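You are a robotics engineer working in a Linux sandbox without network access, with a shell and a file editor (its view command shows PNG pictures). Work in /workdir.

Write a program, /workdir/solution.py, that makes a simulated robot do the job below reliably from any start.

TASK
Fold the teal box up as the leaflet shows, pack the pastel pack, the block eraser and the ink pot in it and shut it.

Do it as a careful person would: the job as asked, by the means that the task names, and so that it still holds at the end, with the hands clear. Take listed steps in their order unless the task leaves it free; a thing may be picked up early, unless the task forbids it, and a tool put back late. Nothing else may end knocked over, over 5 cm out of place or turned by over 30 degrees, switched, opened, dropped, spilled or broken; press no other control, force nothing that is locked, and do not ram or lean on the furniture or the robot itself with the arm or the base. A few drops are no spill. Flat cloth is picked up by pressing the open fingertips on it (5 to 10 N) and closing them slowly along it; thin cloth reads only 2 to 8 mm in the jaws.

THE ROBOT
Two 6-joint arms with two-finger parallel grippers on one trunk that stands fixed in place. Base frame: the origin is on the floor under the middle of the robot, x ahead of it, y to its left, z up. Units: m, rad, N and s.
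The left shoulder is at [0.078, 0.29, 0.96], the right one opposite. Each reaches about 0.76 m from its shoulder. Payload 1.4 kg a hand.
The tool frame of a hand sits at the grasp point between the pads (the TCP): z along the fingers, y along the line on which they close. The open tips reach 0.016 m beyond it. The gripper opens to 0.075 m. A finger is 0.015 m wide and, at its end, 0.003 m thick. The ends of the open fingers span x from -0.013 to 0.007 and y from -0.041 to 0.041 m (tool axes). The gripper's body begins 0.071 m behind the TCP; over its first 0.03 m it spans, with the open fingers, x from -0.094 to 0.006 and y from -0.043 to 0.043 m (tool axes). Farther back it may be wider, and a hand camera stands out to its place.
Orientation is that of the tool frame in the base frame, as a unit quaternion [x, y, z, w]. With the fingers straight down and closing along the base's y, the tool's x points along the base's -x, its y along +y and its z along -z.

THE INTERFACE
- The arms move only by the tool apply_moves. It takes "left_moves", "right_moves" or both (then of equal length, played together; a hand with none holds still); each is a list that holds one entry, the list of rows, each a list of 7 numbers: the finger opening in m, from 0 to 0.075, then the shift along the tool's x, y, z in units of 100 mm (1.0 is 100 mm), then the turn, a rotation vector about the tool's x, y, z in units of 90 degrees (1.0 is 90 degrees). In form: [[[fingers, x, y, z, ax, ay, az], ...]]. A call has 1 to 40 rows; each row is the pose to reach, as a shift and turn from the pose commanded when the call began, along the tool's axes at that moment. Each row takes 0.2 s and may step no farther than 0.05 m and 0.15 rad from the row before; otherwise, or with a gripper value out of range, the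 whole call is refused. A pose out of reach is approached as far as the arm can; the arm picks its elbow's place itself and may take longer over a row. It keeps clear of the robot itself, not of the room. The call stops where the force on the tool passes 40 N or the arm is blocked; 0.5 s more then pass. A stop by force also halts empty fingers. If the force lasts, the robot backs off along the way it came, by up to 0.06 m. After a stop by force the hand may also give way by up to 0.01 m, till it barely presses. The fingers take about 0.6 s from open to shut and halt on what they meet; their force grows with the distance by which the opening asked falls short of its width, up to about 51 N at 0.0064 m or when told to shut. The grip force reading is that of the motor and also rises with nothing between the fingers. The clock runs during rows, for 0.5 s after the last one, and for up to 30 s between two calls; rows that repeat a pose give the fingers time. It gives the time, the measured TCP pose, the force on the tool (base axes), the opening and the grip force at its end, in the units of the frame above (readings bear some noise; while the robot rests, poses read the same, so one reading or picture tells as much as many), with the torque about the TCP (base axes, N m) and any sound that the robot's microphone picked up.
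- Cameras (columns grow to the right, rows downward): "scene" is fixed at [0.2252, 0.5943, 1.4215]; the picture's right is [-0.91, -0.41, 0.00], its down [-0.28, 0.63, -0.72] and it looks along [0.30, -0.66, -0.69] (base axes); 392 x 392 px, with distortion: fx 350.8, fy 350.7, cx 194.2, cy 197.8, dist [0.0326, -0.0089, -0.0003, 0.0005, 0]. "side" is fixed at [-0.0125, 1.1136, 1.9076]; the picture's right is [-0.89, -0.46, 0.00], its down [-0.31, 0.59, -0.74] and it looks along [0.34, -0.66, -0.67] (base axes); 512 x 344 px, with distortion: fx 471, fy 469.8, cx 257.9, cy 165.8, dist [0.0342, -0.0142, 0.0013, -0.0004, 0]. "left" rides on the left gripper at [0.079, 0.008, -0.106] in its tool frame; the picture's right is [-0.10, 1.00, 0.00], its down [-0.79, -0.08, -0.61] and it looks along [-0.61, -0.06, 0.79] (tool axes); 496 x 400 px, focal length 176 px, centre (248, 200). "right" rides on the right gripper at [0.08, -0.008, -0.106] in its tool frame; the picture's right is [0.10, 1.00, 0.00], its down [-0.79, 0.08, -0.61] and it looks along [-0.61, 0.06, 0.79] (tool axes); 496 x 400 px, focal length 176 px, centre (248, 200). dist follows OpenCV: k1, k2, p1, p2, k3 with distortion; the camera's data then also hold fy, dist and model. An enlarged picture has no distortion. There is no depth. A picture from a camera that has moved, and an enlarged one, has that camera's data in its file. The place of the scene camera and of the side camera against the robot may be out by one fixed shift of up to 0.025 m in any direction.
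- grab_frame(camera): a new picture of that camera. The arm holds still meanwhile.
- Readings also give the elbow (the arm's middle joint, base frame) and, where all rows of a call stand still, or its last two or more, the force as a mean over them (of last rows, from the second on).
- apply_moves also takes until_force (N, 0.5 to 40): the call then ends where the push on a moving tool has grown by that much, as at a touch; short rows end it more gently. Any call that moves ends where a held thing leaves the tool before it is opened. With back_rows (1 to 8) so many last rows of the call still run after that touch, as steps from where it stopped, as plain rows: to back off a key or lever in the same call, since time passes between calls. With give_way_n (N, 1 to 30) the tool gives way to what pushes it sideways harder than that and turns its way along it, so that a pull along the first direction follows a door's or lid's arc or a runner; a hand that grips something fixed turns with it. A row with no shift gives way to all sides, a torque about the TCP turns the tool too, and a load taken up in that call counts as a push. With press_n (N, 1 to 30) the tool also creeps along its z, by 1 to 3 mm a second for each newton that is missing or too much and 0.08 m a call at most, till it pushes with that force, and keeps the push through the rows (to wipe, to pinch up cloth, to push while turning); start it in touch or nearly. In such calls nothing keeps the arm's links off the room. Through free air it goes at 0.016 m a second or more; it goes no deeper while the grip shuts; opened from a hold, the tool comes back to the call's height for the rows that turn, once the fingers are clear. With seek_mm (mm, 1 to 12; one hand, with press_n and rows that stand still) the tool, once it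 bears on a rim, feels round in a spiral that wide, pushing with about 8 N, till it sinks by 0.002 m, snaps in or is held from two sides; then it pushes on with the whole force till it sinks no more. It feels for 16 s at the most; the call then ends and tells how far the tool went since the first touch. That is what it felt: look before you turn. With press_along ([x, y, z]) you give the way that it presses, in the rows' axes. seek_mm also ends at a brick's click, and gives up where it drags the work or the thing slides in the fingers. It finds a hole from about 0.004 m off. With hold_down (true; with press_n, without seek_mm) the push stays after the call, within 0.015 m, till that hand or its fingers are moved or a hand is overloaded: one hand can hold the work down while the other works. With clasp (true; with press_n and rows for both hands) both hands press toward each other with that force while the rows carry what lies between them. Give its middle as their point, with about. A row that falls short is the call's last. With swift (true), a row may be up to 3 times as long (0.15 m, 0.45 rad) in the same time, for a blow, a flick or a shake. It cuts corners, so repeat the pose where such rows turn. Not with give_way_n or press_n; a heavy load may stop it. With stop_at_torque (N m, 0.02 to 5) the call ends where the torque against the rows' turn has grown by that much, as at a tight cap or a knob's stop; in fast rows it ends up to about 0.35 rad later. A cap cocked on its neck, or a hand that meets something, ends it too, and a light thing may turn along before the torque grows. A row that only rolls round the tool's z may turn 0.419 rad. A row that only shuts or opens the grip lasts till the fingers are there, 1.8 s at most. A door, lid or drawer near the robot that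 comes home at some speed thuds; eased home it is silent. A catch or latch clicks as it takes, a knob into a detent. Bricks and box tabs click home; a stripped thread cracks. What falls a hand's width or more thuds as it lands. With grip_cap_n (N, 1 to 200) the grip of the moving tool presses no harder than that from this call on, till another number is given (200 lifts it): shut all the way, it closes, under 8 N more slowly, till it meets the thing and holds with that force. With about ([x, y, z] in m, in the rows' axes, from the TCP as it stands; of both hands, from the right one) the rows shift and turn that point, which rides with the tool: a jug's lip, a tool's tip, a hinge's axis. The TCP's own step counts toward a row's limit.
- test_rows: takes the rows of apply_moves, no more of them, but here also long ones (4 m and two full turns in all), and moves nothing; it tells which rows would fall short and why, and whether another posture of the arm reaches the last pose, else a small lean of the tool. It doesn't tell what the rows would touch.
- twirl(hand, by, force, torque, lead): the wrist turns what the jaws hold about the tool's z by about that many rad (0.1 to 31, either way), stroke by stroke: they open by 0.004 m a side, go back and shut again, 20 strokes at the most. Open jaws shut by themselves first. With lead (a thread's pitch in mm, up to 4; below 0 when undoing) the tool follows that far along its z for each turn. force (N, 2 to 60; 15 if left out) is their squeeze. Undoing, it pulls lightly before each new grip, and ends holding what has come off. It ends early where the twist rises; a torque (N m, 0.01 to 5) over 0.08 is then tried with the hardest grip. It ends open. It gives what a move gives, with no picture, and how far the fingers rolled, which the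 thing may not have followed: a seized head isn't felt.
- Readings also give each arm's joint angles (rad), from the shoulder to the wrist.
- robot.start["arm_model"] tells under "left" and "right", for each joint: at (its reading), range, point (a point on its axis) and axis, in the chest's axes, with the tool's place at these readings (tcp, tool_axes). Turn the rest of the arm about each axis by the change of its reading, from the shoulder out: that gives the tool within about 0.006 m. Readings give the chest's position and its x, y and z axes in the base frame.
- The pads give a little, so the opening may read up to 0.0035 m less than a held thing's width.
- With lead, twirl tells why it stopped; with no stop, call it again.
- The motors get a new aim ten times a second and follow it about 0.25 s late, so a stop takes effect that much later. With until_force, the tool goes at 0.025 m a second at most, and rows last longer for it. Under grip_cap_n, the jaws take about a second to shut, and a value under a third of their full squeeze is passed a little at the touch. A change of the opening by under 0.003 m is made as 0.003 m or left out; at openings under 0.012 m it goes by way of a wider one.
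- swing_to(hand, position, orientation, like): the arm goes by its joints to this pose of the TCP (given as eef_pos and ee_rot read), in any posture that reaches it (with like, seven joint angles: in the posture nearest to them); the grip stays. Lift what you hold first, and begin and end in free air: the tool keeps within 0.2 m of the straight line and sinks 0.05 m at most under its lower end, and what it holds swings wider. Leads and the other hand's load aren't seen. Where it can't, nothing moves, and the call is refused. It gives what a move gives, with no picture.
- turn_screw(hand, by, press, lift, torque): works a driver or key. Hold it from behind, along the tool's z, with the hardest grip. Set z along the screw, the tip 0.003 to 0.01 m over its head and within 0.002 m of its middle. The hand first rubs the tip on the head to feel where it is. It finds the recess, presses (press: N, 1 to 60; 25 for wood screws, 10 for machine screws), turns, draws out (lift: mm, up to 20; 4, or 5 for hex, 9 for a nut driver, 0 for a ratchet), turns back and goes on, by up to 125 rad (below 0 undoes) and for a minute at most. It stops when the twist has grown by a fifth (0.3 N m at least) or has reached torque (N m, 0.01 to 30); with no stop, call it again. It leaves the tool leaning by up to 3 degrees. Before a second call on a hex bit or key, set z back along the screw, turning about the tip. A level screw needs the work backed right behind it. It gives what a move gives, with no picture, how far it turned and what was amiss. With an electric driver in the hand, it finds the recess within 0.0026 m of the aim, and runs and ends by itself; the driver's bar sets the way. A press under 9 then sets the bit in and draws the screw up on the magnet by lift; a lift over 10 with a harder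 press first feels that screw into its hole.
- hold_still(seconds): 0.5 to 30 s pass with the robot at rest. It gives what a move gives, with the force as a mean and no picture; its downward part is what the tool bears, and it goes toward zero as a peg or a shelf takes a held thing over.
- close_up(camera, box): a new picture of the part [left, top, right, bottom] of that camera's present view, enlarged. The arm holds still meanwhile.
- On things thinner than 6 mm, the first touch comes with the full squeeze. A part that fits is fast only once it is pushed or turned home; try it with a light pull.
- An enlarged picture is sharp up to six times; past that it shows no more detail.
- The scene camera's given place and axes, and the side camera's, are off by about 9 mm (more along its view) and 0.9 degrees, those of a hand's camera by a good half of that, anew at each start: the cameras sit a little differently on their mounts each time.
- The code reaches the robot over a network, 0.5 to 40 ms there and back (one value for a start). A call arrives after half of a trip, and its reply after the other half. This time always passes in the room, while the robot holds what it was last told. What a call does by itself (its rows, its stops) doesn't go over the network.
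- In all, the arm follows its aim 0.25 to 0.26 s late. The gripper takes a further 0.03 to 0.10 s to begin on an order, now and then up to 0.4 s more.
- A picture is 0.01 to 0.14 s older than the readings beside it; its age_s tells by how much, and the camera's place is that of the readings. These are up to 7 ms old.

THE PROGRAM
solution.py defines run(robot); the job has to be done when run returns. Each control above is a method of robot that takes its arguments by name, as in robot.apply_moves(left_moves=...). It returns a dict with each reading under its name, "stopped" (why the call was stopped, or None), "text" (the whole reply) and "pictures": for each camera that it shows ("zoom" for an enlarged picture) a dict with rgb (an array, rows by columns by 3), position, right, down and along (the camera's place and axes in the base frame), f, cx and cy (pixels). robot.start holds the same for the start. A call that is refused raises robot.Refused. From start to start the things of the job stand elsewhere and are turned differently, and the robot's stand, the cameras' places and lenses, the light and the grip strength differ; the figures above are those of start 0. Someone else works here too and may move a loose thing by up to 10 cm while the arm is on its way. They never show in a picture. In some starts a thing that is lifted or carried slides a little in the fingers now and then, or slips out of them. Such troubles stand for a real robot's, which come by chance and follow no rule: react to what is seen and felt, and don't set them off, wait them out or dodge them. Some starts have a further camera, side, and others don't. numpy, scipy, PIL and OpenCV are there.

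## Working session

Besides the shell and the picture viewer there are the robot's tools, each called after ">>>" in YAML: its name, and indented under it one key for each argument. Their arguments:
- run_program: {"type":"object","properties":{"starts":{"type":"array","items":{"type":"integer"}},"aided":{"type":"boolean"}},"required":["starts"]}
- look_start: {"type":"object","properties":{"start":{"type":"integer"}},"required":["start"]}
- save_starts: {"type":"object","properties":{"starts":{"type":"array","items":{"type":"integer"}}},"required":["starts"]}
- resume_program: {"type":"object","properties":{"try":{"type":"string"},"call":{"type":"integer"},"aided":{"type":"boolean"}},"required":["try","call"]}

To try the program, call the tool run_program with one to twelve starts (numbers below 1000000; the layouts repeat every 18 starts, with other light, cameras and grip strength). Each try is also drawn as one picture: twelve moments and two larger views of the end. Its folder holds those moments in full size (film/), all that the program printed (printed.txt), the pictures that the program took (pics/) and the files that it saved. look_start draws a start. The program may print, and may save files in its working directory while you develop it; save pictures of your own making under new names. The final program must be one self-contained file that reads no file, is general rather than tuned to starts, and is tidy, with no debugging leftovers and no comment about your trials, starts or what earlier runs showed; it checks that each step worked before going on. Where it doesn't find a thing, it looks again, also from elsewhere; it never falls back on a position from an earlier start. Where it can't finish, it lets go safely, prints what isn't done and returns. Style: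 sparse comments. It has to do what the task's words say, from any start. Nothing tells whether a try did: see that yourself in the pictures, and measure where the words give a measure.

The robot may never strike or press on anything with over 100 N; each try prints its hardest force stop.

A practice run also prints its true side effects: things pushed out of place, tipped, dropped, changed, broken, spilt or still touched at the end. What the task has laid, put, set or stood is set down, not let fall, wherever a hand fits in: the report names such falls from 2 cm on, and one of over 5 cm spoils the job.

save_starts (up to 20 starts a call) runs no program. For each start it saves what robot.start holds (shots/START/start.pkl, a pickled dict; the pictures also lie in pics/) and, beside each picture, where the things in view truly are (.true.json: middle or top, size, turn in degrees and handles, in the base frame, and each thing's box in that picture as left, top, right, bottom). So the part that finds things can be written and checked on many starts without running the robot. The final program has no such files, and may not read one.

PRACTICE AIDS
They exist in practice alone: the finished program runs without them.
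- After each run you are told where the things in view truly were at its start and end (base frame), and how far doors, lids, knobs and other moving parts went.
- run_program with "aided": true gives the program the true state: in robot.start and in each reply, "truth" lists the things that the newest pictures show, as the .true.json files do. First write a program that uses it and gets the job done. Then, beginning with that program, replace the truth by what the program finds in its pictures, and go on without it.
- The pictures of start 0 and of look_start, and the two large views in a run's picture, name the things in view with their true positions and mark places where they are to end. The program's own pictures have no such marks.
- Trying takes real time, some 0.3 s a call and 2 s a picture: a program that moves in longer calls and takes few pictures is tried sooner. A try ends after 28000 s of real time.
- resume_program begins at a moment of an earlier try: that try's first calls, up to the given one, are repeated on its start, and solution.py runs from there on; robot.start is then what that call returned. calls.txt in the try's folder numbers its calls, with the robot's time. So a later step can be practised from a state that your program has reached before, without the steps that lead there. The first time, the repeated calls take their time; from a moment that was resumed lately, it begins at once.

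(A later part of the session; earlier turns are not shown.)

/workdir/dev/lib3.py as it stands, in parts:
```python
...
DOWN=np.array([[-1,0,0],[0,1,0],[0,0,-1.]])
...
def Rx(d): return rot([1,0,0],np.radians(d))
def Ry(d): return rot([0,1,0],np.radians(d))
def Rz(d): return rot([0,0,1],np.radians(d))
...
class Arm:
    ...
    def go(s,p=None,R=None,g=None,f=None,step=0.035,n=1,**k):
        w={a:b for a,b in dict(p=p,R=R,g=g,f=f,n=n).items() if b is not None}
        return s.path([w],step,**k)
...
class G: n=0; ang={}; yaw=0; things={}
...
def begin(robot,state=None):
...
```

>>> run_program:
  starts: [0,7,15,17]
  aided: true

```text
start 0: the program ran to its end; ended at 30 s after 16 calls; force stops 0; side effects: none; picture: runs/015_start0/film.png
truly, at the start (base frame, m): teal box middle [0.411, 0.104, 0.741], turned -85.0 degrees; pastel pack middle [0.433, -0.11, 0.748], turned -36.0 degrees; teal box inside top [0.413, 0.104, 0.743], turned -85.0 degrees; block eraser middle [0.319, -0.12, 0.748], turned 38.0 degrees; ink pot middle [0.638, -0.056, 0.755], turned 167.0 degrees; teal box wall top middle [0.301, 0.094, 0.741], turned to -0.0 degrees (shut 90.0, open 0.0); teal box front wall middle [0.326, 0.096, 0.741], turned to -0.0 degrees (shut 90.0, open 0.0); teal box inner wall middle [0.276, 0.092, 0.741], turned to 0.0 degrees (shut 90.0, open 0.0); teal box left front ear middle [0.313, 0.219, 0.741], turned to -0.0 degrees (shut 90.0, open 0.0); teal box right front ear middle [0.334, -0.026, 0.741], turned to -0.0 degrees (shut 90.0, open 0.0); teal box left side middle [0.4, 0.227, 0.741], turned to 0.0 degrees (shut 90.0, open 0.0); teal box right side middle [0.422, -0.019, 0.741], turned to 0.0 degrees (shut 90.0,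 open 0.0); teal box back wall middle [0.496, 0.111, 0.741], turned to -0.0 degrees (shut 90.0, open 0.0); teal box left back ear middle [0.485, 0.234, 0.741], turned to 0.0 degrees (shut 90.0, open 0.0); teal box right back ear middle [0.506, -0.011, 0.741], turned to 0.0 degrees (shut 90.0, open 0.0); teal box lid middle [0.577, 0.118, 0.741], turned to -0.0 degrees (shut 90.0, open 0.0)
truly, at the end (base frame, m): teal box middle [0.411, 0.103, 0.742], turned -85.0 degrees; pastel pack middle [0.433, -0.111, 0.748], turned -36.0 degrees; teal box inside top [0.413, 0.104, 0.743], turned -85.0 degrees; block eraser middle [0.319, -0.12, 0.748], turned 38.0 degrees; ink pot middle [0.638, -0.056, 0.755], turned 167.0 degrees; teal box right side middle [0.422, -0.019, 0.745], turned to 9.1 degrees (shut 90.0, open 0.0); teal box left side middle [0.4, 0.226, 0.744], turned to 5.9 degrees (shut 90.0, open 0.0); teal box right front ear middle [0.334, -0.026, 0.745], turned to 0.0 degrees (shut 90.0, open 0.0); teal box right back ear middle [0.507, -0.011, 0.745], turned to 0.0 degrees (shut 90.0, open 0.0); teal box front wall middle [0.326, 0.096, 0.742], turned to 0.0 degrees (shut 90.0, open 0.0); teal box back wall middle [0.497, 0.111, 0.742], turned to -0.0 degrees (shut 90.0, open 0.0); teal box left front ear middle [0.313, 0.218, 0.744], turned to 0.0 degrees (shut 90.0, open 0.0); teal box left back ear middle [0.485, 0.233, 0.744], turned to 0.0 degrees (shut 90.0, open 0.0); teal box wall top middle [0.301, 0.094, 0.742], turned to -0.0 degrees (shut 90.0, open 0.0); teal box inner wall middle [0.277, 0.092, 0.742], turned to -0.0 degrees (shut 90.0, open 0.0); teal box right lid wing middle [0.589, 0.006, 0.742], turned to 0.0 degrees (shut 90.0, open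 0.0)
truly, parts that move: teal box wall top turns from 90 (shut) to 0 (open) degrees: -0 at the start, -0 to -0 on the way, -0 at the end; teal box front wall turns from 90 (shut) to 0 (open) degrees: -0 at the start, -0 to -0 on the way, 0 at the end; teal box inner wall turns from 90 (shut) to 0 (open) degrees: 0 at the start, 0 to 0 on the way, -0 at the end; teal box left front ear turns from 90 (shut) to 0 (open) degrees: -0 at the start, -0 to -0 on the way, 0 at the end; teal box right front ear turns from 90 (shut) to 0 (open) degrees: -0 at the start, -0 to -0 on the way, 0 at the end; teal box left side turns from 90 (shut) to 0 (open) degrees: 0 at the start, 0 to 16.2 on the way, 5.9 at the end; teal box right side turns from 90 (shut) to 0 (open) degrees: 0 at the start, 0 to 28.1 on the way, 9.1 at the end; teal box back wall turns from 90 (shut) to 0 (open) degrees: -0 at the start, -0 to -0 on the way, -0 at the end
1 down l e[-3  0 -1] F[ 1 -1 11] op68.9 r e[-7 -3 -6] F[-1 -1 27] op0.0 | 
2 touch l e[-3 -4 -1] F[-3 17  6] op70.3 r e[-6  1 -3] F[ 1 -9 27] op0.0 | 
3 lift4 l e[ 0  0 -2] F[ 2 17 -1] op70.6 | 
4 lift10 l e[-1  1 -5] F[ 1 16 -3] op70.6 | LS 4
5 lift18 l e[ 0  2 -6] F[ 0 17 -2] op70.6 | LS 10
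6 lift30 l e[  0   5 -13] F[ 0 17 -1] op70.6 | LS 13
7 lift45 l e[  0  13 -19] F[ 1 16 -1] op70.6 | LS 16
8 off l e[-1 -3  0] F[-1  1 -1] op68.9 r e[3 4 7] F[ 0 -1  1] op0.0 | LS 6
9 down r e[ 3 -3 -2] F[0 1 7] op69.7 l e[-6  4 -4] F[ 0  2 28] op0.0 | 
10 touch r e[ 1 11  0] F[ -2 -14   4] op71.1 l e[-7  1 -3] F[ 0 11 29] op0.0 | 
11 lift4 r e[0 1 6] F[ -2 -16  -1] op71.4 | RS 10
12 lift10 r e[1 1 2] F[ -1 -16  -2] op71.4 | 
13 lift18 r e[ 1  0 -3] F[ -3 -16  -1] op71.4 | RS 12
14 lift30 r e[  0  -3 -10] F[ -3 -15  -1] op71.1 | RS 15
15 lift45 r e[  0  -8 -11] F[ -3 -14   2] op71.1 | RS 28
16 off r e[-4 -6  0] F[2 1 0] op70.0 l e[10 -6  8] F[ 0  0 -1] op0.0 | box [0.411, 0.103, 0.742] -85.0 t0 RS 9

start 7: the program ran to its end; ended at 29 s after 16 calls; force stops 1, the hardest at 53 N; side effects: none; picture: runs/015_start7/film.png
truly, at the start (base frame, m): teal box middle [0.362, 0.113, 0.741], turned -115.0 degrees; pastel pack middle [0.26, -0.142, 0.748], turned 105.0 degrees; teal box inside top [0.364, 0.112, 0.743], turned -115.0 degrees; block eraser middle [0.543, -0.131, 0.748], turned 146.0 degrees; ink pot middle [0.404, -0.105, 0.755], turned 149.0 degrees; teal box front wall middle [0.284, 0.149, 0.741], turned to -0.0 degrees (shut 90.0, open 0.0); teal box wall top middle [0.262, 0.159, 0.741], turned to -0.0 degrees (shut 90.0, open 0.0); teal box inner wall middle [0.24, 0.17, 0.741], turned to 0.0 degrees (shut 90.0, open 0.0); teal box right front ear middle [0.231, 0.038, 0.741], turned to -0.0 degrees (shut 90.0, open 0.0); teal box right side middle [0.31, 0.001, 0.741], turned to 0.0 degrees (shut 90.0, open 0.0); teal box back wall middle [0.44, 0.077, 0.741], turned to -0.0 degrees (shut 90.0, open 0.0); teal box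 left front ear middle [0.334, 0.261, 0.741], turned to -0.0 degrees (shut 90.0, open 0.0); teal box left side middle [0.414, 0.225, 0.741], turned to 0.0 degrees (shut 90.0, open 0.0); teal box right back ear middle [0.388, -0.034, 0.741], turned to 0.0 degrees (shut 90.0, open 0.0); teal box left back ear middle [0.491, 0.189, 0.741], turned to 0.0 degrees (shut 90.0, open 0.0); teal box lid middle [0.513, 0.043, 0.741], turned to -0.0 degrees (shut 90.0, open 0.0)
truly, at the end (base frame, m): teal box middle [0.361, 0.112, 0.742], turned -115.0 degrees; pastel pack middle [0.26, -0.142, 0.748], turned 105.0 degrees; teal box inside top [0.363, 0.111, 0.743], turned -115.0 degrees; block eraser middle [0.543, -0.131, 0.748], turned 146.0 degrees; ink pot middle [0.404, -0.105, 0.755], turned 149.0 degrees; teal box right side middle [0.31, 0.0, 0.742], turned to 0.1 degrees (shut 90.0, open 0.0); teal box left side middle [0.412, 0.224, 0.742], turned to 0.0 degrees (shut 90.0, open 0.0); teal box right front ear middle [0.23, 0.037, 0.742], turned to 0.0 degrees (shut 90.0, open 0.0); teal box right back ear middle [0.387, -0.035, 0.742], turned to 0.0 degrees (shut 90.0, open 0.0); teal box front wall middle [0.283, 0.148, 0.742], turned to 0.0 degrees (shut 90.0, open 0.0); teal box back wall middle [0.439, 0.076, 0.742], turned to 0.0 degrees (shut 90.0, open 0.0); teal box left front ear middle [0.332, 0.26, 0.742], turned to 0.0 degrees (shut 90.0, open 0.0); teal box left back ear middle [0.49, 0.188, 0.742], turned to 0.0 degrees (shut 90.0, open 0.0); teal box wall top middle [0.261, 0.158, 0.742], turned to -0.0 degrees (shut 90.0, open 0.0); teal box inner wall middle [0.238, 0.168, 0.742], turned to -0.0 degrees (shut 90.0, open 0.0); teal box right lid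 wing middle [0.468, -0.061, 0.742], turned to 0.0 degrees (shut 90.0, open 0.0)
truly, parts that move: teal box front wall turns from 90 (shut) to 0 (open) degrees: -0 at the start, -0 to -0 on the way, 0 at the end; teal box wall top turns from 90 (shut) to 0 (open) degrees: -0 at the start, -0 to -0 on the way, -0 at the end; teal box inner wall turns from 90 (shut) to 0 (open) degrees: 0 at the start, 0 to 0 on the way, -0 at the end; teal box right front ear turns from 90 (shut) to 0 (open) degrees: -0 at the start, -0 to -0 on the way, 0 at the end; teal box right side turns from 90 (shut) to 0 (open) degrees: 0 at the start, 0 to 14.2 on the way, 0.1 at the end; teal box back wall turns from 90 (shut) to 0 (open) degrees: -0 at the start, -0 to -0 on the way, 0 at the end; teal box left front ear turns from 90 (shut) to 0 (open) degrees: -0 at the start, -0 to -0 on the way, 0 at the end; teal box left side turns from 90 (shut) to 0 (open) degrees: 0 at the start, 0 to 0 on the way, 0 at the end
   >> right hand out of reach, approached as far as the arm can: row 28 (row 28: the arm would meet the robot's body; short by 0.006 m and 0.017 rad)
STOP None ["right hand out of reach, approached as far as the arm can: row 28 (row 28: the arm would meet the robot's body; short by 0.006 m and 0.017 rad)"]
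1 down l e[ 3 -3 -3] F[1 1 6] op68.9 r e[ -3 -14  -8] F[ 0 -2 29] op0.0 | 
   >> right hand out of reach, approached as far as the arm can: row 1 (row 1: the arm would meet the robot's body; short by 0.046 m and 0.14 rad)
STOP None ["right hand out of reach, approached as far as the arm can: row 1 (row 1: the arm would meet the robot's body; short by 0.046 m and 0.14 rad)"]
2 touch l e[ 3 10 -3] F[1 1 8] op68.9 r e[ -3 -14  -8] F[ 0 -2 29] op0.0 | 
3 lift4 l e[ -1 -17  -2] F[-1 11  4] op70.1 | 
4 lift10 l e[ -1 -17  -6] F[ 0 12  2] op70.1 | 
5 lift18 l e[ -1 -15 -12] F[ 0 13  2] op70.1 | 
6 lift30 l e[  0 -12 -20] F[ 1 16  0] op70.6 | 
7 lift45 l e[ -1  -5 -29] F[ 2 15  2] op70.3 | 
   >> stops so far: 1, the hardest at 53 N
   >> stopped in row 3 (right hand): the force on the tool passed its limit at 53 N (the readings are from after the stop); the commanded pose is now the measured one
STOP stopped in row 3 (right hand): the force on the tool passed its limit at 53 N (the readings are from after the stop); the commanded pose is now the measured one []
8 off l e[  3 -23 -60] F[0 2 0] op69.1 r e[  2  -5 -52] F[ 2 -2  4] op0.0 | 
   >> stops so far: 1, the hardest at 53 N
9 down r e[ -6 -19  -2] F[-1  0 11] op70.1 l e[-4 -5 -4] F[-2  1 26] op0.0 | box [0.361, 0.112, 0.741] -115.0 t0
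   >> stops so far: 1, the hardest at 53 N
10 touch r e[-2 12  1] F[ -1 -14   8] op71.0 l e[-5 -8 -3] F[-1  9 26] op0.0 | 
   >> stops so far: 1, the hardest at 53 N
11 lift4 r e[1 1 0] F[ -1 -17  -1] op71.5 | RS 3
   >> stops so far: 1, the hardest at 53 N
12 lift10 r e[ 1  1 -4] F[  0 -16  -1] op71.5 | 
   >> stops so far: 1, the hardest at 53 N
13 lift18 r e[  1  -1 -10] F[  0 -15  -1] op71.3 | 
   >> stops so far: 1, the hardest at 53 N
14 lift30 r e[  0  -5 -15] F[ -1 -15   0] op71.3 | RS 8
   >> stops so far: 1, the hardest at 53 N
15 lift45 r e[  0 -12 -20] F[ -1 -13  -1] op71.0 | RS 14
   >> stops so far: 1, the hardest at 53 N
16 off r e[-4 -9 -6] F[1 2 1] op70.1 l e[ 8 -4  6] F[ 0  0 -1] op0.0 | RS 0

start 15: the program ran to its end; ended at 29 s after 16 calls; force stops 0; side effects: none; picture: runs/015_start15/film.png
truly, at the start (base frame, m): teal box middle [0.399, 0.13, 0.741], turned -80.0 degrees; pastel pack middle [0.305, -0.082, 0.748], turned -77.0 degrees; teal box inside top [0.401, 0.13, 0.743], turned -80.0 degrees; block eraser middle [0.453, -0.114, 0.748], turned 121.0 degrees; ink pot middle [0.527, -0.081, 0.755], turned 158.0 degrees; teal box front wall middle [0.315, 0.114, 0.741], turned to -0.0 degrees (shut 90.0, open 0.0); teal box wall top middle [0.29, 0.11, 0.741], turned to -0.0 degrees (shut 90.0, open 0.0); teal box inner wall middle [0.266, 0.105, 0.741], turned to 0.0 degrees (shut 90.0, open 0.0); teal box left front ear middle [0.29, 0.235, 0.741], turned to -0.0 degrees (shut 90.0, open 0.0); teal box right front ear middle [0.335, -0.007, 0.741], turned to -0.0 degrees (shut 90.0, open 0.0); teal box left side middle [0.377, 0.251, 0.741], turned to 0.0 degrees (shut 90.0, open 0.0); teal box right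 side middle [0.421, 0.009, 0.741], turned to 0.0 degrees (shut 90.0, open 0.0); teal box back wall middle [0.483, 0.145, 0.741], turned to -0.0 degrees (shut 90.0, open 0.0); teal box left back ear middle [0.461, 0.266, 0.741], turned to 0.0 degrees (shut 90.0, open 0.0); teal box right back ear middle [0.505, 0.024, 0.741], turned to 0.0 degrees (shut 90.0, open 0.0); teal box lid middle [0.562, 0.16, 0.741], turned to -0.0 degrees (shut 90.0, open 0.0)
truly, at the end (base frame, m): teal box middle [0.399, 0.13, 0.742], turned -80.0 degrees; pastel pack middle [0.305, -0.082, 0.748], turned -77.0 degrees; teal box inside top [0.401, 0.13, 0.743], turned -80.0 degrees; block eraser middle [0.453, -0.114, 0.748], turned 121.0 degrees; ink pot middle [0.527, -0.081, 0.755], turned 158.0 degrees; teal box right side middle [0.421, 0.008, 0.742], turned to 0.1 degrees (shut 90.0, open 0.0); teal box left side middle [0.377, 0.251, 0.743], turned to 5.1 degrees (shut 90.0, open 0.0); teal box right front ear middle [0.335, -0.007, 0.742], turned to 0.0 degrees (shut 90.0, open 0.0); teal box right back ear middle [0.505, 0.024, 0.742], turned to 0.0 degrees (shut 90.0, open 0.0); teal box back wall middle [0.483, 0.145, 0.742], turned to 0.0 degrees (shut 90.0, open 0.0); teal box front wall middle [0.315, 0.114, 0.742], turned to 0.0 degrees (shut 90.0, open 0.0); teal box left back ear middle [0.461, 0.266, 0.743], turned to 0.0 degrees (shut 90.0, open 0.0); teal box left front ear middle [0.291, 0.235, 0.743], turned to 0.0 degrees (shut 90.0, open 0.0); teal box wall top middle [0.29, 0.11, 0.742], turned to -0.0 degrees (shut 90.0, open 0.0); teal box inner wall middle [0.266, 0.105, 0.742], turned to -0.0 degrees (shut 90.0, open 0.0); teal box right lid wing middle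 [0.586, 0.049, 0.742], turned to 0.0 degrees (shut 90.0, open 0.0)
truly, parts that move: teal box front wall turns from 90 (shut) to 0 (open) degrees: -0 at the start, -0 to -0 on the way, 0 at the end; teal box wall top turns from 90 (shut) to 0 (open) degrees: -0 at the start, -0 to -0 on the way, -0 at the end; teal box inner wall turns from 90 (shut) to 0 (open) degrees: 0 at the start, 0 to 0 on the way, -0 at the end; teal box left front ear turns from 90 (shut) to 0 (open) degrees: -0 at the start, -0 to -0 on the way, 0 at the end; teal box right front ear turns from 90 (shut) to 0 (open) degrees: -0 at the start, -0 to -0 on the way, 0 at the end; teal box left side turns from 90 (shut) to 0 (open) degrees: 0 at the start, 0 to 18.6 on the way, 5.1 at the end; teal box right side turns from 90 (shut) to 0 (open) degrees: 0 at the start, 0 to 9.1 on the way, 0.1 at the end; teal box back wall turns from 90 (shut) to 0 (open) degrees: -0 at the start, -0 to -0 on the way, 0 at the end
1 down l e[-2  0 -3] F[0 0 6] op69.1 r e[-7 -4 -5] F[-2 -2 26] op0.0 | 
2 touch l e[-1 -9 -2] F[-2 16  3] op70.1 r e[-8 -1 -4] F[  0 -11  27] op0.0 | 
3 lift4 l e[ 0 -1 -1] F[ 1 18 -2] op70.4 | 
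4 lift10 l e[ 1  0 -3] F[ 1 17 -3] op70.4 | LS 4
5 lift18 l e[ 0  1 -7] F[ 0 17 -2] op70.4 | LS 8
6 lift30 l e[  1   4 -11] F[ 2 16 -1] op70.4 | LS 13
7 lift45 l e[  0  10 -16] F[ 2 15 -2] op70.4 | LS 19
8 off l e[ 0 -2  2] F[ 0  0 -1] op69.1 r e[2 4 6] F[-1 -1 -1] op0.0 | LS 5
9 down r e[-1 -4  0] F[0 0 8] op69.8 l e[-7  3 -4] F[ 1  3 25] op0.0 | 
10 touch r e[-3  7  1] F[  1 -14   5] op71.0 l e[-7  1 -3] F[ 1  9 25] op0.0 | 
11 lift4 r e[0 1 2] F[ -1 -17  -1] op71.3 | RS 6
12 lift10 r e[ 1  0 -2] F[  0 -16   0] op71.3 | 
13 lift18 r e[ 1 -1 -6] F[ -1 -15  -1] op71.3 | RS 9
14 lift30 r e[-1 71  3] F[-1  2  1] op70.1 | RS 0
15 lift45 r e[ -4  75 -10] F[-4 -2  0] op70.1 | 
16 off r e[-2 -4 -1] F[3 1 1] op70.1 l e[ 9 -5  5] F[0 0 0] op0.0 |

start 17: the program ran to its end; ended at 30 s after 16 calls; force stops 0; side effects: none; picture: runs/015_start17/film.png
truly, at the start (base frame, m): teal box middle [0.391, 0.117, 0.741], turned -77.0 degrees; pastel pack middle [0.288, -0.115, 0.748], turned 97.0 degrees; teal box inside top [0.393, 0.117, 0.743], turned -77.0 degrees; block eraser middle [0.521, -0.116, 0.748], turned -92.0 degrees; ink pot middle [0.432, -0.088, 0.755], turned -40.0 degrees; teal box right front ear middle [0.334, -0.023, 0.741], turned to -0.0 degrees (shut 90.0, open 0.0); teal box left front ear middle [0.277, 0.216, 0.741], turned to -0.0 degrees (shut 90.0, open 0.0); teal box front wall middle [0.308, 0.097, 0.741], turned to -0.0 degrees (shut 90.0, open 0.0); teal box wall top middle [0.283, 0.091, 0.741], turned to -0.0 degrees (shut 90.0, open 0.0); teal box inner wall middle [0.26, 0.086, 0.741], turned to 0.0 degrees (shut 90.0, open 0.0); teal box left side middle [0.362, 0.237, 0.741], turned to 0.0 degrees (shut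 90.0, open 0.0); teal box right side middle [0.419, -0.003, 0.741], turned to 0.0 degrees (shut 90.0, open 0.0); teal box left back ear middle [0.445, 0.256, 0.741], turned to 0.0 degrees (shut 90.0, open 0.0); teal box back wall middle [0.474, 0.137, 0.741], turned to -0.0 degrees (shut 90.0, open 0.0); teal box right back ear middle [0.502, 0.017, 0.741], turned to 0.0 degrees (shut 90.0, open 0.0); folded red t-shirt middle [0.395, 0.42, 0.771], turned -89.0 degrees
truly, at the end (base frame, m): teal box middle [0.391, 0.117, 0.742], turned -77.0 degrees; pastel pack middle [0.288, -0.115, 0.748], turned 97.0 degrees; teal box inside top [0.393, 0.117, 0.743], turned -77.0 degrees; block eraser middle [0.521, -0.116, 0.748], turned -92.0 degrees; ink pot middle [0.432, -0.088, 0.755], turned -40.0 degrees; teal box right side middle [0.42, -0.003, 0.743], turned to 4.2 degrees (shut 90.0, open 0.0); teal box left side middle [0.363, 0.237, 0.744], turned to 6.1 degrees (shut 90.0, open 0.0); teal box right front ear middle [0.334, -0.023, 0.743], turned to 0.0 degrees (shut 90.0, open 0.0); teal box right back ear middle [0.502, 0.017, 0.743], turned to 0.0 degrees (shut 90.0, open 0.0); teal box front wall middle [0.308, 0.097, 0.742], turned to 0.0 degrees (shut 90.0, open 0.0); teal box back wall middle [0.475, 0.137, 0.742], turned to -0.0 degrees (shut 90.0, open 0.0); teal box left front ear middle [0.277, 0.216, 0.744], turned to 0.0 degrees (shut 90.0, open 0.0); teal box left back ear middle [0.445, 0.256, 0.744], turned to 0.0 degrees (shut 90.0, open 0.0); teal box wall top middle [0.283, 0.091, 0.742], turned to -0.0 degrees (shut 90.0, open 0.0); teal box inner wall middle [0.26, 0.086, 0.742], turned to -0.0 degrees (shut 90.0, open 0.0); teal box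 right lid wing middle [0.582, 0.046, 0.742], turned to 0.0 degrees (shut 90.0, open 0.0)
truly, parts that move: teal box right front ear turns from 90 (shut) to 0 (open) degrees: -0 at the start, -0 to -0 on the way, 0 at the end; teal box left front ear turns from 90 (shut) to 0 (open) degrees: -0 at the start, -0 to -0 on the way, 0 at the end; teal box front wall turns from 90 (shut) to 0 (open) degrees: -0 at the start, -0 to -0 on the way, 0 at the end; teal box wall top turns from 90 (shut) to 0 (open) degrees: -0 at the start, -0 to -0 on the way, -0 at the end; teal box inner wall turns from 90 (shut) to 0 (open) degrees: 0 at the start, 0 to 0 on the way, -0 at the end; teal box left side turns from 90 (shut) to 0 (open) degrees: 0 at the start, 0 to 19.8 on the way, 6.1 at the end; teal box right side turns from 90 (shut) to 0 (open) degrees: 0 at the start, 0 to 17.9 on the way, 4.2 at the end; teal box left back ear turns from 90 (shut) to 0 (open) degrees: 0 at the start, 0 to 0 on the way, 0 at the end
1 down l e[-2 -1 -3] F[0 1 7] op68.9 r e[-8 -4 -7] F[-2 -1 27] op0.0 | 
2 touch l e[ 0 -9 -3] F[-2 16  6] op70.4 r e[-7 -1 -5] F[ -1 -11  28] op0.0 | 
3 lift4 l e[ 1 -1  1] F[ 1 16  0] op70.6 | LS 4
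4 lift10 l e[ 1  0 -3] F[ 0 17 -2] op70.6 | 
5 lift18 l e[ 1  1 -6] F[ 2 17 -1] op70.6 | LS 8
6 lift30 l e[  1   4 -10] F[ 1 16 -2] op70.6 | LS 14
7 lift45 l e[  0  10 -15] F[ 1 14 -1] op70.4 | LS 20
8 off l e[-3 -1  0] F[ 1 -1  0] op69.0 r e[3 6 6] F[ 0  0 -1] op0.0 | LS 6
9 down r e[ 0 -3 -1] F[1 1 8] op69.9 l e[-10   3  -7] F[ 1  1 24] op0.0 | 
10 touch r e[-1  5  0] F[ -3 -15   4] op71.1 l e[-9  0 -6] F[ 0  8 24] op0.0 | 
11 lift4 r e[1 1 2] F[ -1 -16  -1] op71.4 | RS 5
12 lift10 r e[ 1  0 -3] F[  0 -16  -1] op71.2 | 
13 lift18 r e[ 1 -1 -6] F[ -1 -16   0] op71.2 | RS 8
14 lift30 r e[  1  -5 -15] F[  0 -16  -1] op71.2 | 
15 lift45 r e[  0 -11 -17] F[ -2 -15   0] op71.2 | box [0.391, 0.118, 0.741] -77.0 t0 RS 18
16 off r e[-2 -2 -1] F[4 0 0] op69.9 l e[ 7 -6  8] F[-1  1 -1] op0.0 | box [0.391, 0.117, 0.742] -77.0 t0 RS 4
```

View /workdir/runs/015_start7/film.png

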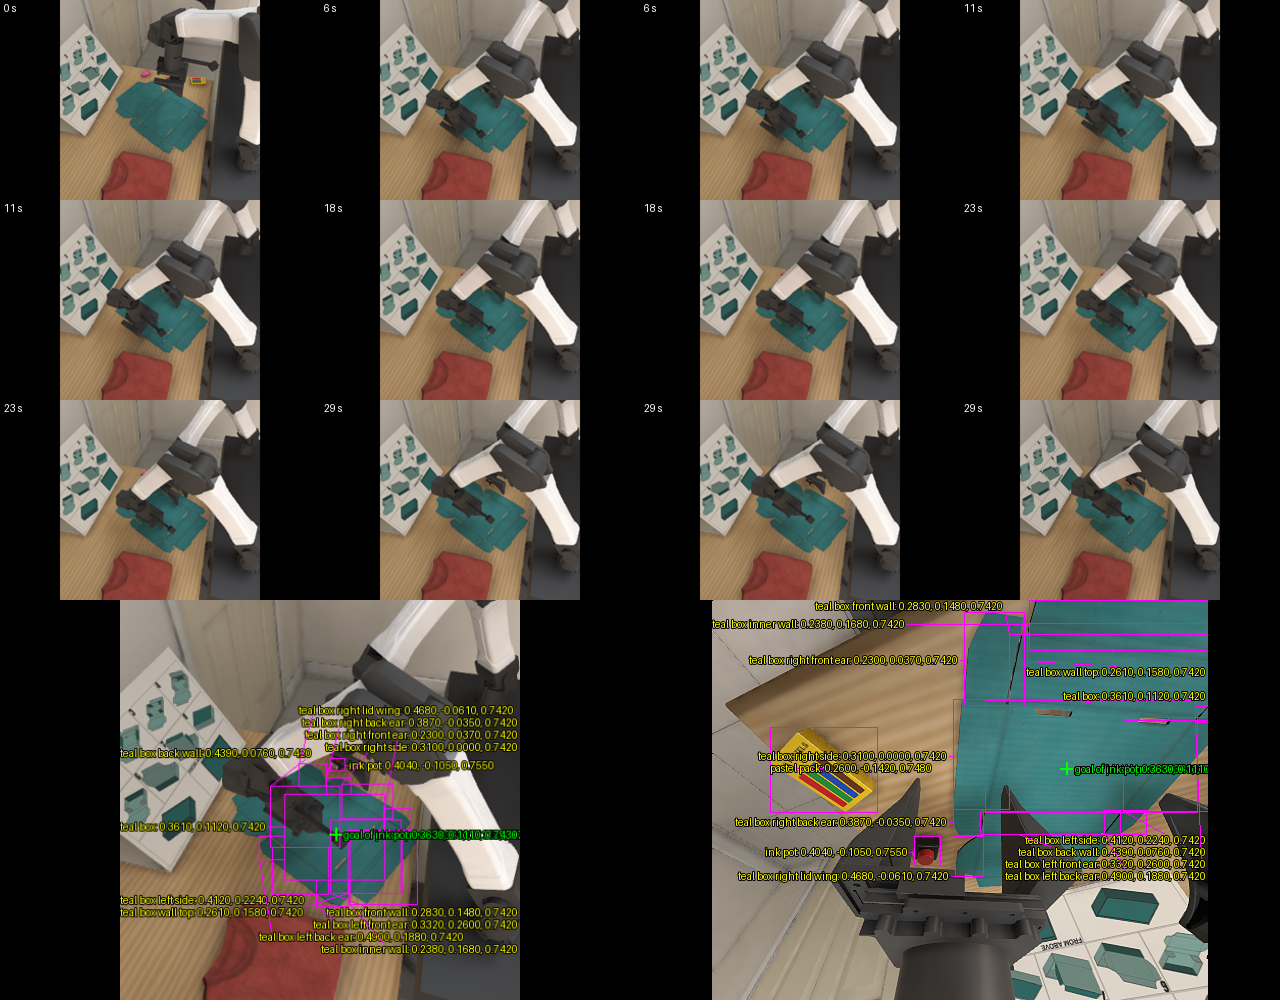

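```bash
cd /workdir && ls runs/015_start7/film; python3 -c "
import pickle,numpy as np
d=pickle.load(open('shots/7/start.pkl','rb'))
np.set_printoptions(precision=3,suppress=True)
for k,v in d['arm_model']['right'].items(): print(k,np.array(v))
"
```

```text
00_0s.png
01_6s.png
02_6s.png
03_11s.png
04_11s.png
05_18s.png
06_18s.png
07_23s.png
08_23s.png
09_29s.png
10_29s.png
11_29s.png
at [-0.592  0.079  0.     1.708  1.353  1.581 -0.581]
range [[-2.583  3.019]
 [-1.536  2.059]
 [ 0.     0.   ]
 [ 0.035  3.054]
 [-1.536  1.536]
 [ 0.035  3.107]
 [-2.059  2.059]]
point [[ 0.06  -0.3   -0.041]
 [ 0.077 -0.311  0.   ]
 [ 0.077 -0.311  0.   ]
 [ 0.094 -0.323  0.263]
 [ 0.303 -0.464  0.269]
 [ 0.336 -0.486  0.195]
 [ 0.303 -0.464  0.16 ]]
axis [[ 0.     0.     1.   ]
 [ 0.558  0.83   0.   ]
 [ 0.     0.     0.   ]
 [ 0.558  0.83   0.   ]
 [ 0.558  0.83   0.   ]
 [-0.83   0.558 -0.001]
 [-0.005 -0.009 -1.   ]]
slides [False False False False False False False]
tcp [ 0.259 -0.465  0.029]
tool_axes [[-1.     0.011  0.005]
 [ 0.011  1.    -0.009]
 [-0.005 -0.009 -1.   ]]
```

```bash
cd /workdir && cat > dev/e11.py <<'E'
import re
def probe(a,p,R):
    zs=np.arange(0.92,0.615,-0.01)
    rows=[[0.0]+list(a.cR.T@(np.array([p[0],p[1],z])-a.cp)*10)+list(Rot.from_matrix(a.cR.T@R).as_rotvec()/(np.pi/2)) for z in zs]
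    r=G.robot.test_rows(**{a.name+'_moves':[rows]})
    return zs,r
def run(robot):
    L,R=begin(robot)
    L.go(p=[0.3,0.4,0.95],R=DOWN)
    first=True
    for name,Q in (('down',DOWN),('s7',Rz(-25)@Rx(25)@DOWN),('yaw90',Rz(90)@DOWN),('yaw-60',Rz(-60)@DOWN),('back20',Ry(20)@DOWN)):
        print(name)
        for y in (-0.15,-0.05,0.05,0.15):
            out=[]
            for x in (0.15,0.2,0.25,0.3,0.35,0.4):
                zs,r=probe(R,(x,y),Q)
                t=r['text']
                if first and 'body' in t: print(t); first=False
                m=re.findall(r'row (\d+): ([^;)]*)',t)
                out.append('%4.2f%s'%(zs[int(m[0][0])-1],'B' if 'body' in m[0][1] else 'r') if m else '  -  ')
            print(y,' '.join(out))
E
cat dev/lib3.py dev/e11.py > solution.py
```

```text
(no output)
```

>>> run_program:
  starts: [7]
  aided: true

```text
start 7: the program ran to its end; ended at 3 s after 121 calls; force stops 0; side effects: none; picture: runs/016_start7/film.png
truly, at the start (base frame, m): teal box middle [0.362, 0.113, 0.741], turned -115.0 degrees; pastel pack middle [0.26, -0.142, 0.748], turned 105.0 degrees; teal box inside top [0.364, 0.112, 0.743], turned -115.0 degrees; block eraser middle [0.543, -0.131, 0.748], turned 146.0 degrees; ink pot middle [0.404, -0.105, 0.755], turned 149.0 degrees; teal box front wall middle [0.284, 0.149, 0.741], turned to -0.0 degrees (shut 90.0, open 0.0); teal box wall top middle [0.262, 0.159, 0.741], turned to -0.0 degrees (shut 90.0, open 0.0); teal box inner wall middle [0.24, 0.17, 0.741], turned to 0.0 degrees (shut 90.0, open 0.0); teal box right front ear middle [0.231, 0.038, 0.741], turned to -0.0 degrees (shut 90.0, open 0.0); teal box right side middle [0.31, 0.001, 0.741], turned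 to 0.0 degrees (shut 90.0, open 0.0); teal box back wall middle [0.44, 0.077, 0.741], turned to -0.0 degrees (shut 90.0, open 0.0); teal box left front ear middle [0.334, 0.261, 0.741], turned to -0.0 degrees (shut 90.0, open 0.0); teal box left side middle [0.414, 0.225, 0.741], turned to 0.0 degrees (shut 90.0, open 0.0); teal box right back ear middle [0.388, -0.034, 0.741], turned to 0.0 degrees (shut 90.0, open 0.0); teal box left back ear middle [0.491, 0.189, 0.741], turned to 0.0 degrees (shut 90.0, open 0.0); teal box lid middle [0.513, 0.043, 0.741], turned to -0.0 degrees (shut 90.0, open 0.0)
truly, at the end (base frame, m): teal box middle [0.362, 0.113, 0.741], turned -115.0 degrees; pastel pack middle [0.26, -0.142, 0.748], turned 105.0 degrees; teal box inside top [0.364, 0.112, 0.743], turned -115.0 degrees; block eraser middle [0.543, -0.131, 0.748], turned 146.0 degrees; ink pot middle [0.404, -0.105, 0.755], turned 149.0 degrees; folded red t-shirt middle [0.395, 0.42, 0.771], turned -89.0 degrees; folded red t-shirt middle [0.405, 0.425, 0.75], turned -91.0 degrees; teal box left front ear middle [0.334, 0.261, 0.741], turned to -0.0 degrees (shut 90.0, open 0.0); teal box left side middle [0.414, 0.225, 0.741], turned to 0.0 degrees (shut 90.0, open 0.0); teal box inner wall middle [0.24, 0.17, 0.741], turned to 0.0 degrees (shut 90.0, open 0.0); teal box wall top middle [0.262, 0.159, 0.741], turned to -0.0 degrees (shut 90.0, open 0.0); teal box front wall middle [0.284, 0.149, 0.741], turned to -0.0 degrees (shut 90.0, open 0.0); teal box left back ear middle [0.491, 0.189, 0.741], turned to 0.0 degrees (shut 90.0, open 0.0); painting t-shirt middle [0.467, 0.674, 0.766], its own corners (two of the hem, then the upper outer ends) [[0.485, 0.666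, 0.741], [0.451, 0.725, 0.741], [0.429, 0.761, 0.745], [0.533, 0.601, 0.741]], the middle of its top edge [0.466, 0.789, 0.741], 24% lying open; teal box back wall middle [0.44, 0.077, 0.741], turned to -0.0 degrees (shut 90.0, open 0.0); teal box right front ear middle [0.231, 0.038, 0.741], turned to -0.0 degrees (shut 90.0, open 0.0)
truly, parts that move: teal box front wall turns from 90 (shut) to 0 (open) degrees: -0 at the start, -0 to -0 on the way, -0 at the end; teal box wall top turns from 90 (shut) to 0 (open) degrees: -0 at the start, -0 to -0 on the way, -0 at the end; teal box inner wall turns from 90 (shut) to 0 (open) degrees: 0 at the start, 0 to 0 on the way, 0 at the end; teal box right front ear turns from 90 (shut) to 0 (open) degrees: -0 at the start, -0 to -0 on the way, -0 at the end; teal box right side turns from 90 (shut) to 0 (open) degrees: 0 at the start, 0 to 0 on the way, 0 at the end; teal box back wall turns from 90 (shut) to 0 (open) degrees: -0 at the start, -0 to -0 on the way, -0 at the end; teal box left front ear turns from 90 (shut) to 0 (open) degrees: -0 at the start, -0 to -0 on the way, -0 at the end; teal box left side turns from 90 (shut) to 0 (open) degrees: 0 at the start, 0 to 0 on the way, 0 at the end
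1  l e[-5  1 -2] F[-1  0 -1] op74.9 | 
down
right hand would fall short: row 6, 7, 8, 9, 10, 11, 12, 13, 14, 15, 16, 17, 18, 19, 20, 21, 22, 23, 24, 25, 26, 27, 28, 29, 30, 31 (row 6: the arm would meet the robot's body; short by 0.007 m and 0.0 rad; no clear posture reaches the last pose from here; it does with the tool turned by [-0.192, 0.192, 0.0] rad about the base axes)
-0.15 0.87B 0.75B 0.75B   -     -     -  
-0.05 0.87B 0.75B 0.74B   -     -     -  
0.05 0.87B 0.75B 0.75B   -     -   0.92r
0.15 0.87B 0.75B 0.92r 0.92r 0.92r 0.92r
s7
-0.15 0.88B 0.83B 0.76B   -     -     -  
-0.05 0.88B 0.83B 0.76B   -     -     -  
0.05 0.88B 0.83B 0.76B   -     -     -  
0.15 0.88B 0.83B 0.76B   -     -     -  
yaw90
-0.15 0.87B 0.87B   -     -     -     -  
-0.05 0.87B 0.87B   -     -     -     -  
0.05 0.87B 0.87B   -     -     -   0.92r
0.15 0.92r 0.92r 0.92r 0.92r 0.92r 0.92r
yaw-60
-0.15 0.87B 0.87B   -     -     -     -  
-0.05 0.92r 0.87B   -     -     -     -  
0.05 0.92r 0.92r   -     -     -     -  
0.15 0.92r 0.92r 0.92r   -   0.92r 0.92r
back20
-0.15 0.87B 0.72B   -     -     -   0.92r
-0.05 0.87B 0.72B   -     -   0.92r 0.92r
0.05 0.87B 0.72B   -   0.92r 0.92r 0.92r
0.15 0.92r 0.92r 0.92r 0.92r 0.92r 0.92r
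```

```bash
cd /workdir && cat > dev/e11.py <<'E'
import re
def probe(a,ps,R):
    rows=[[0.0]+list(a.cR.T@(np.array(p)-a.cp)*10)+list(Rot.from_matrix(a.cR.T@R).as_rotvec()/(np.pi/2)) for p in ps]
    t=G.robot.test_rows(**{a.name+'_moves':[rows]})['text']
    m=re.findall(r'row (\d+): ([^;)]*)',t)
    return '%s%s'%(np.round(ps[int(m[0][0])-1],3),'B' if 'body' in m[0][1] else 'r') if m else '-'
def run(robot):
    L,R=begin(robot)
    xs=np.arange(0.36,0.0,-0.01)
    for y in (-0.4,-0.25,-0.1):
        print(probe(R,[(x,y,0.70) for x in xs],DOWN),probe(R,[(x,y,0.80) for x in xs],DOWN),probe(R,[(x,y,0.76) for x in xs],Rz(90)@DOWN),probe(R,[(0.12,y if y>-0.2 else 0,z) for z in np.arange(1.0,0.7,-0.01)],Rz(60)@DOWN))
E
cat dev/lib3.py dev/e11.py > solution.py
```

```text
(no output)
```

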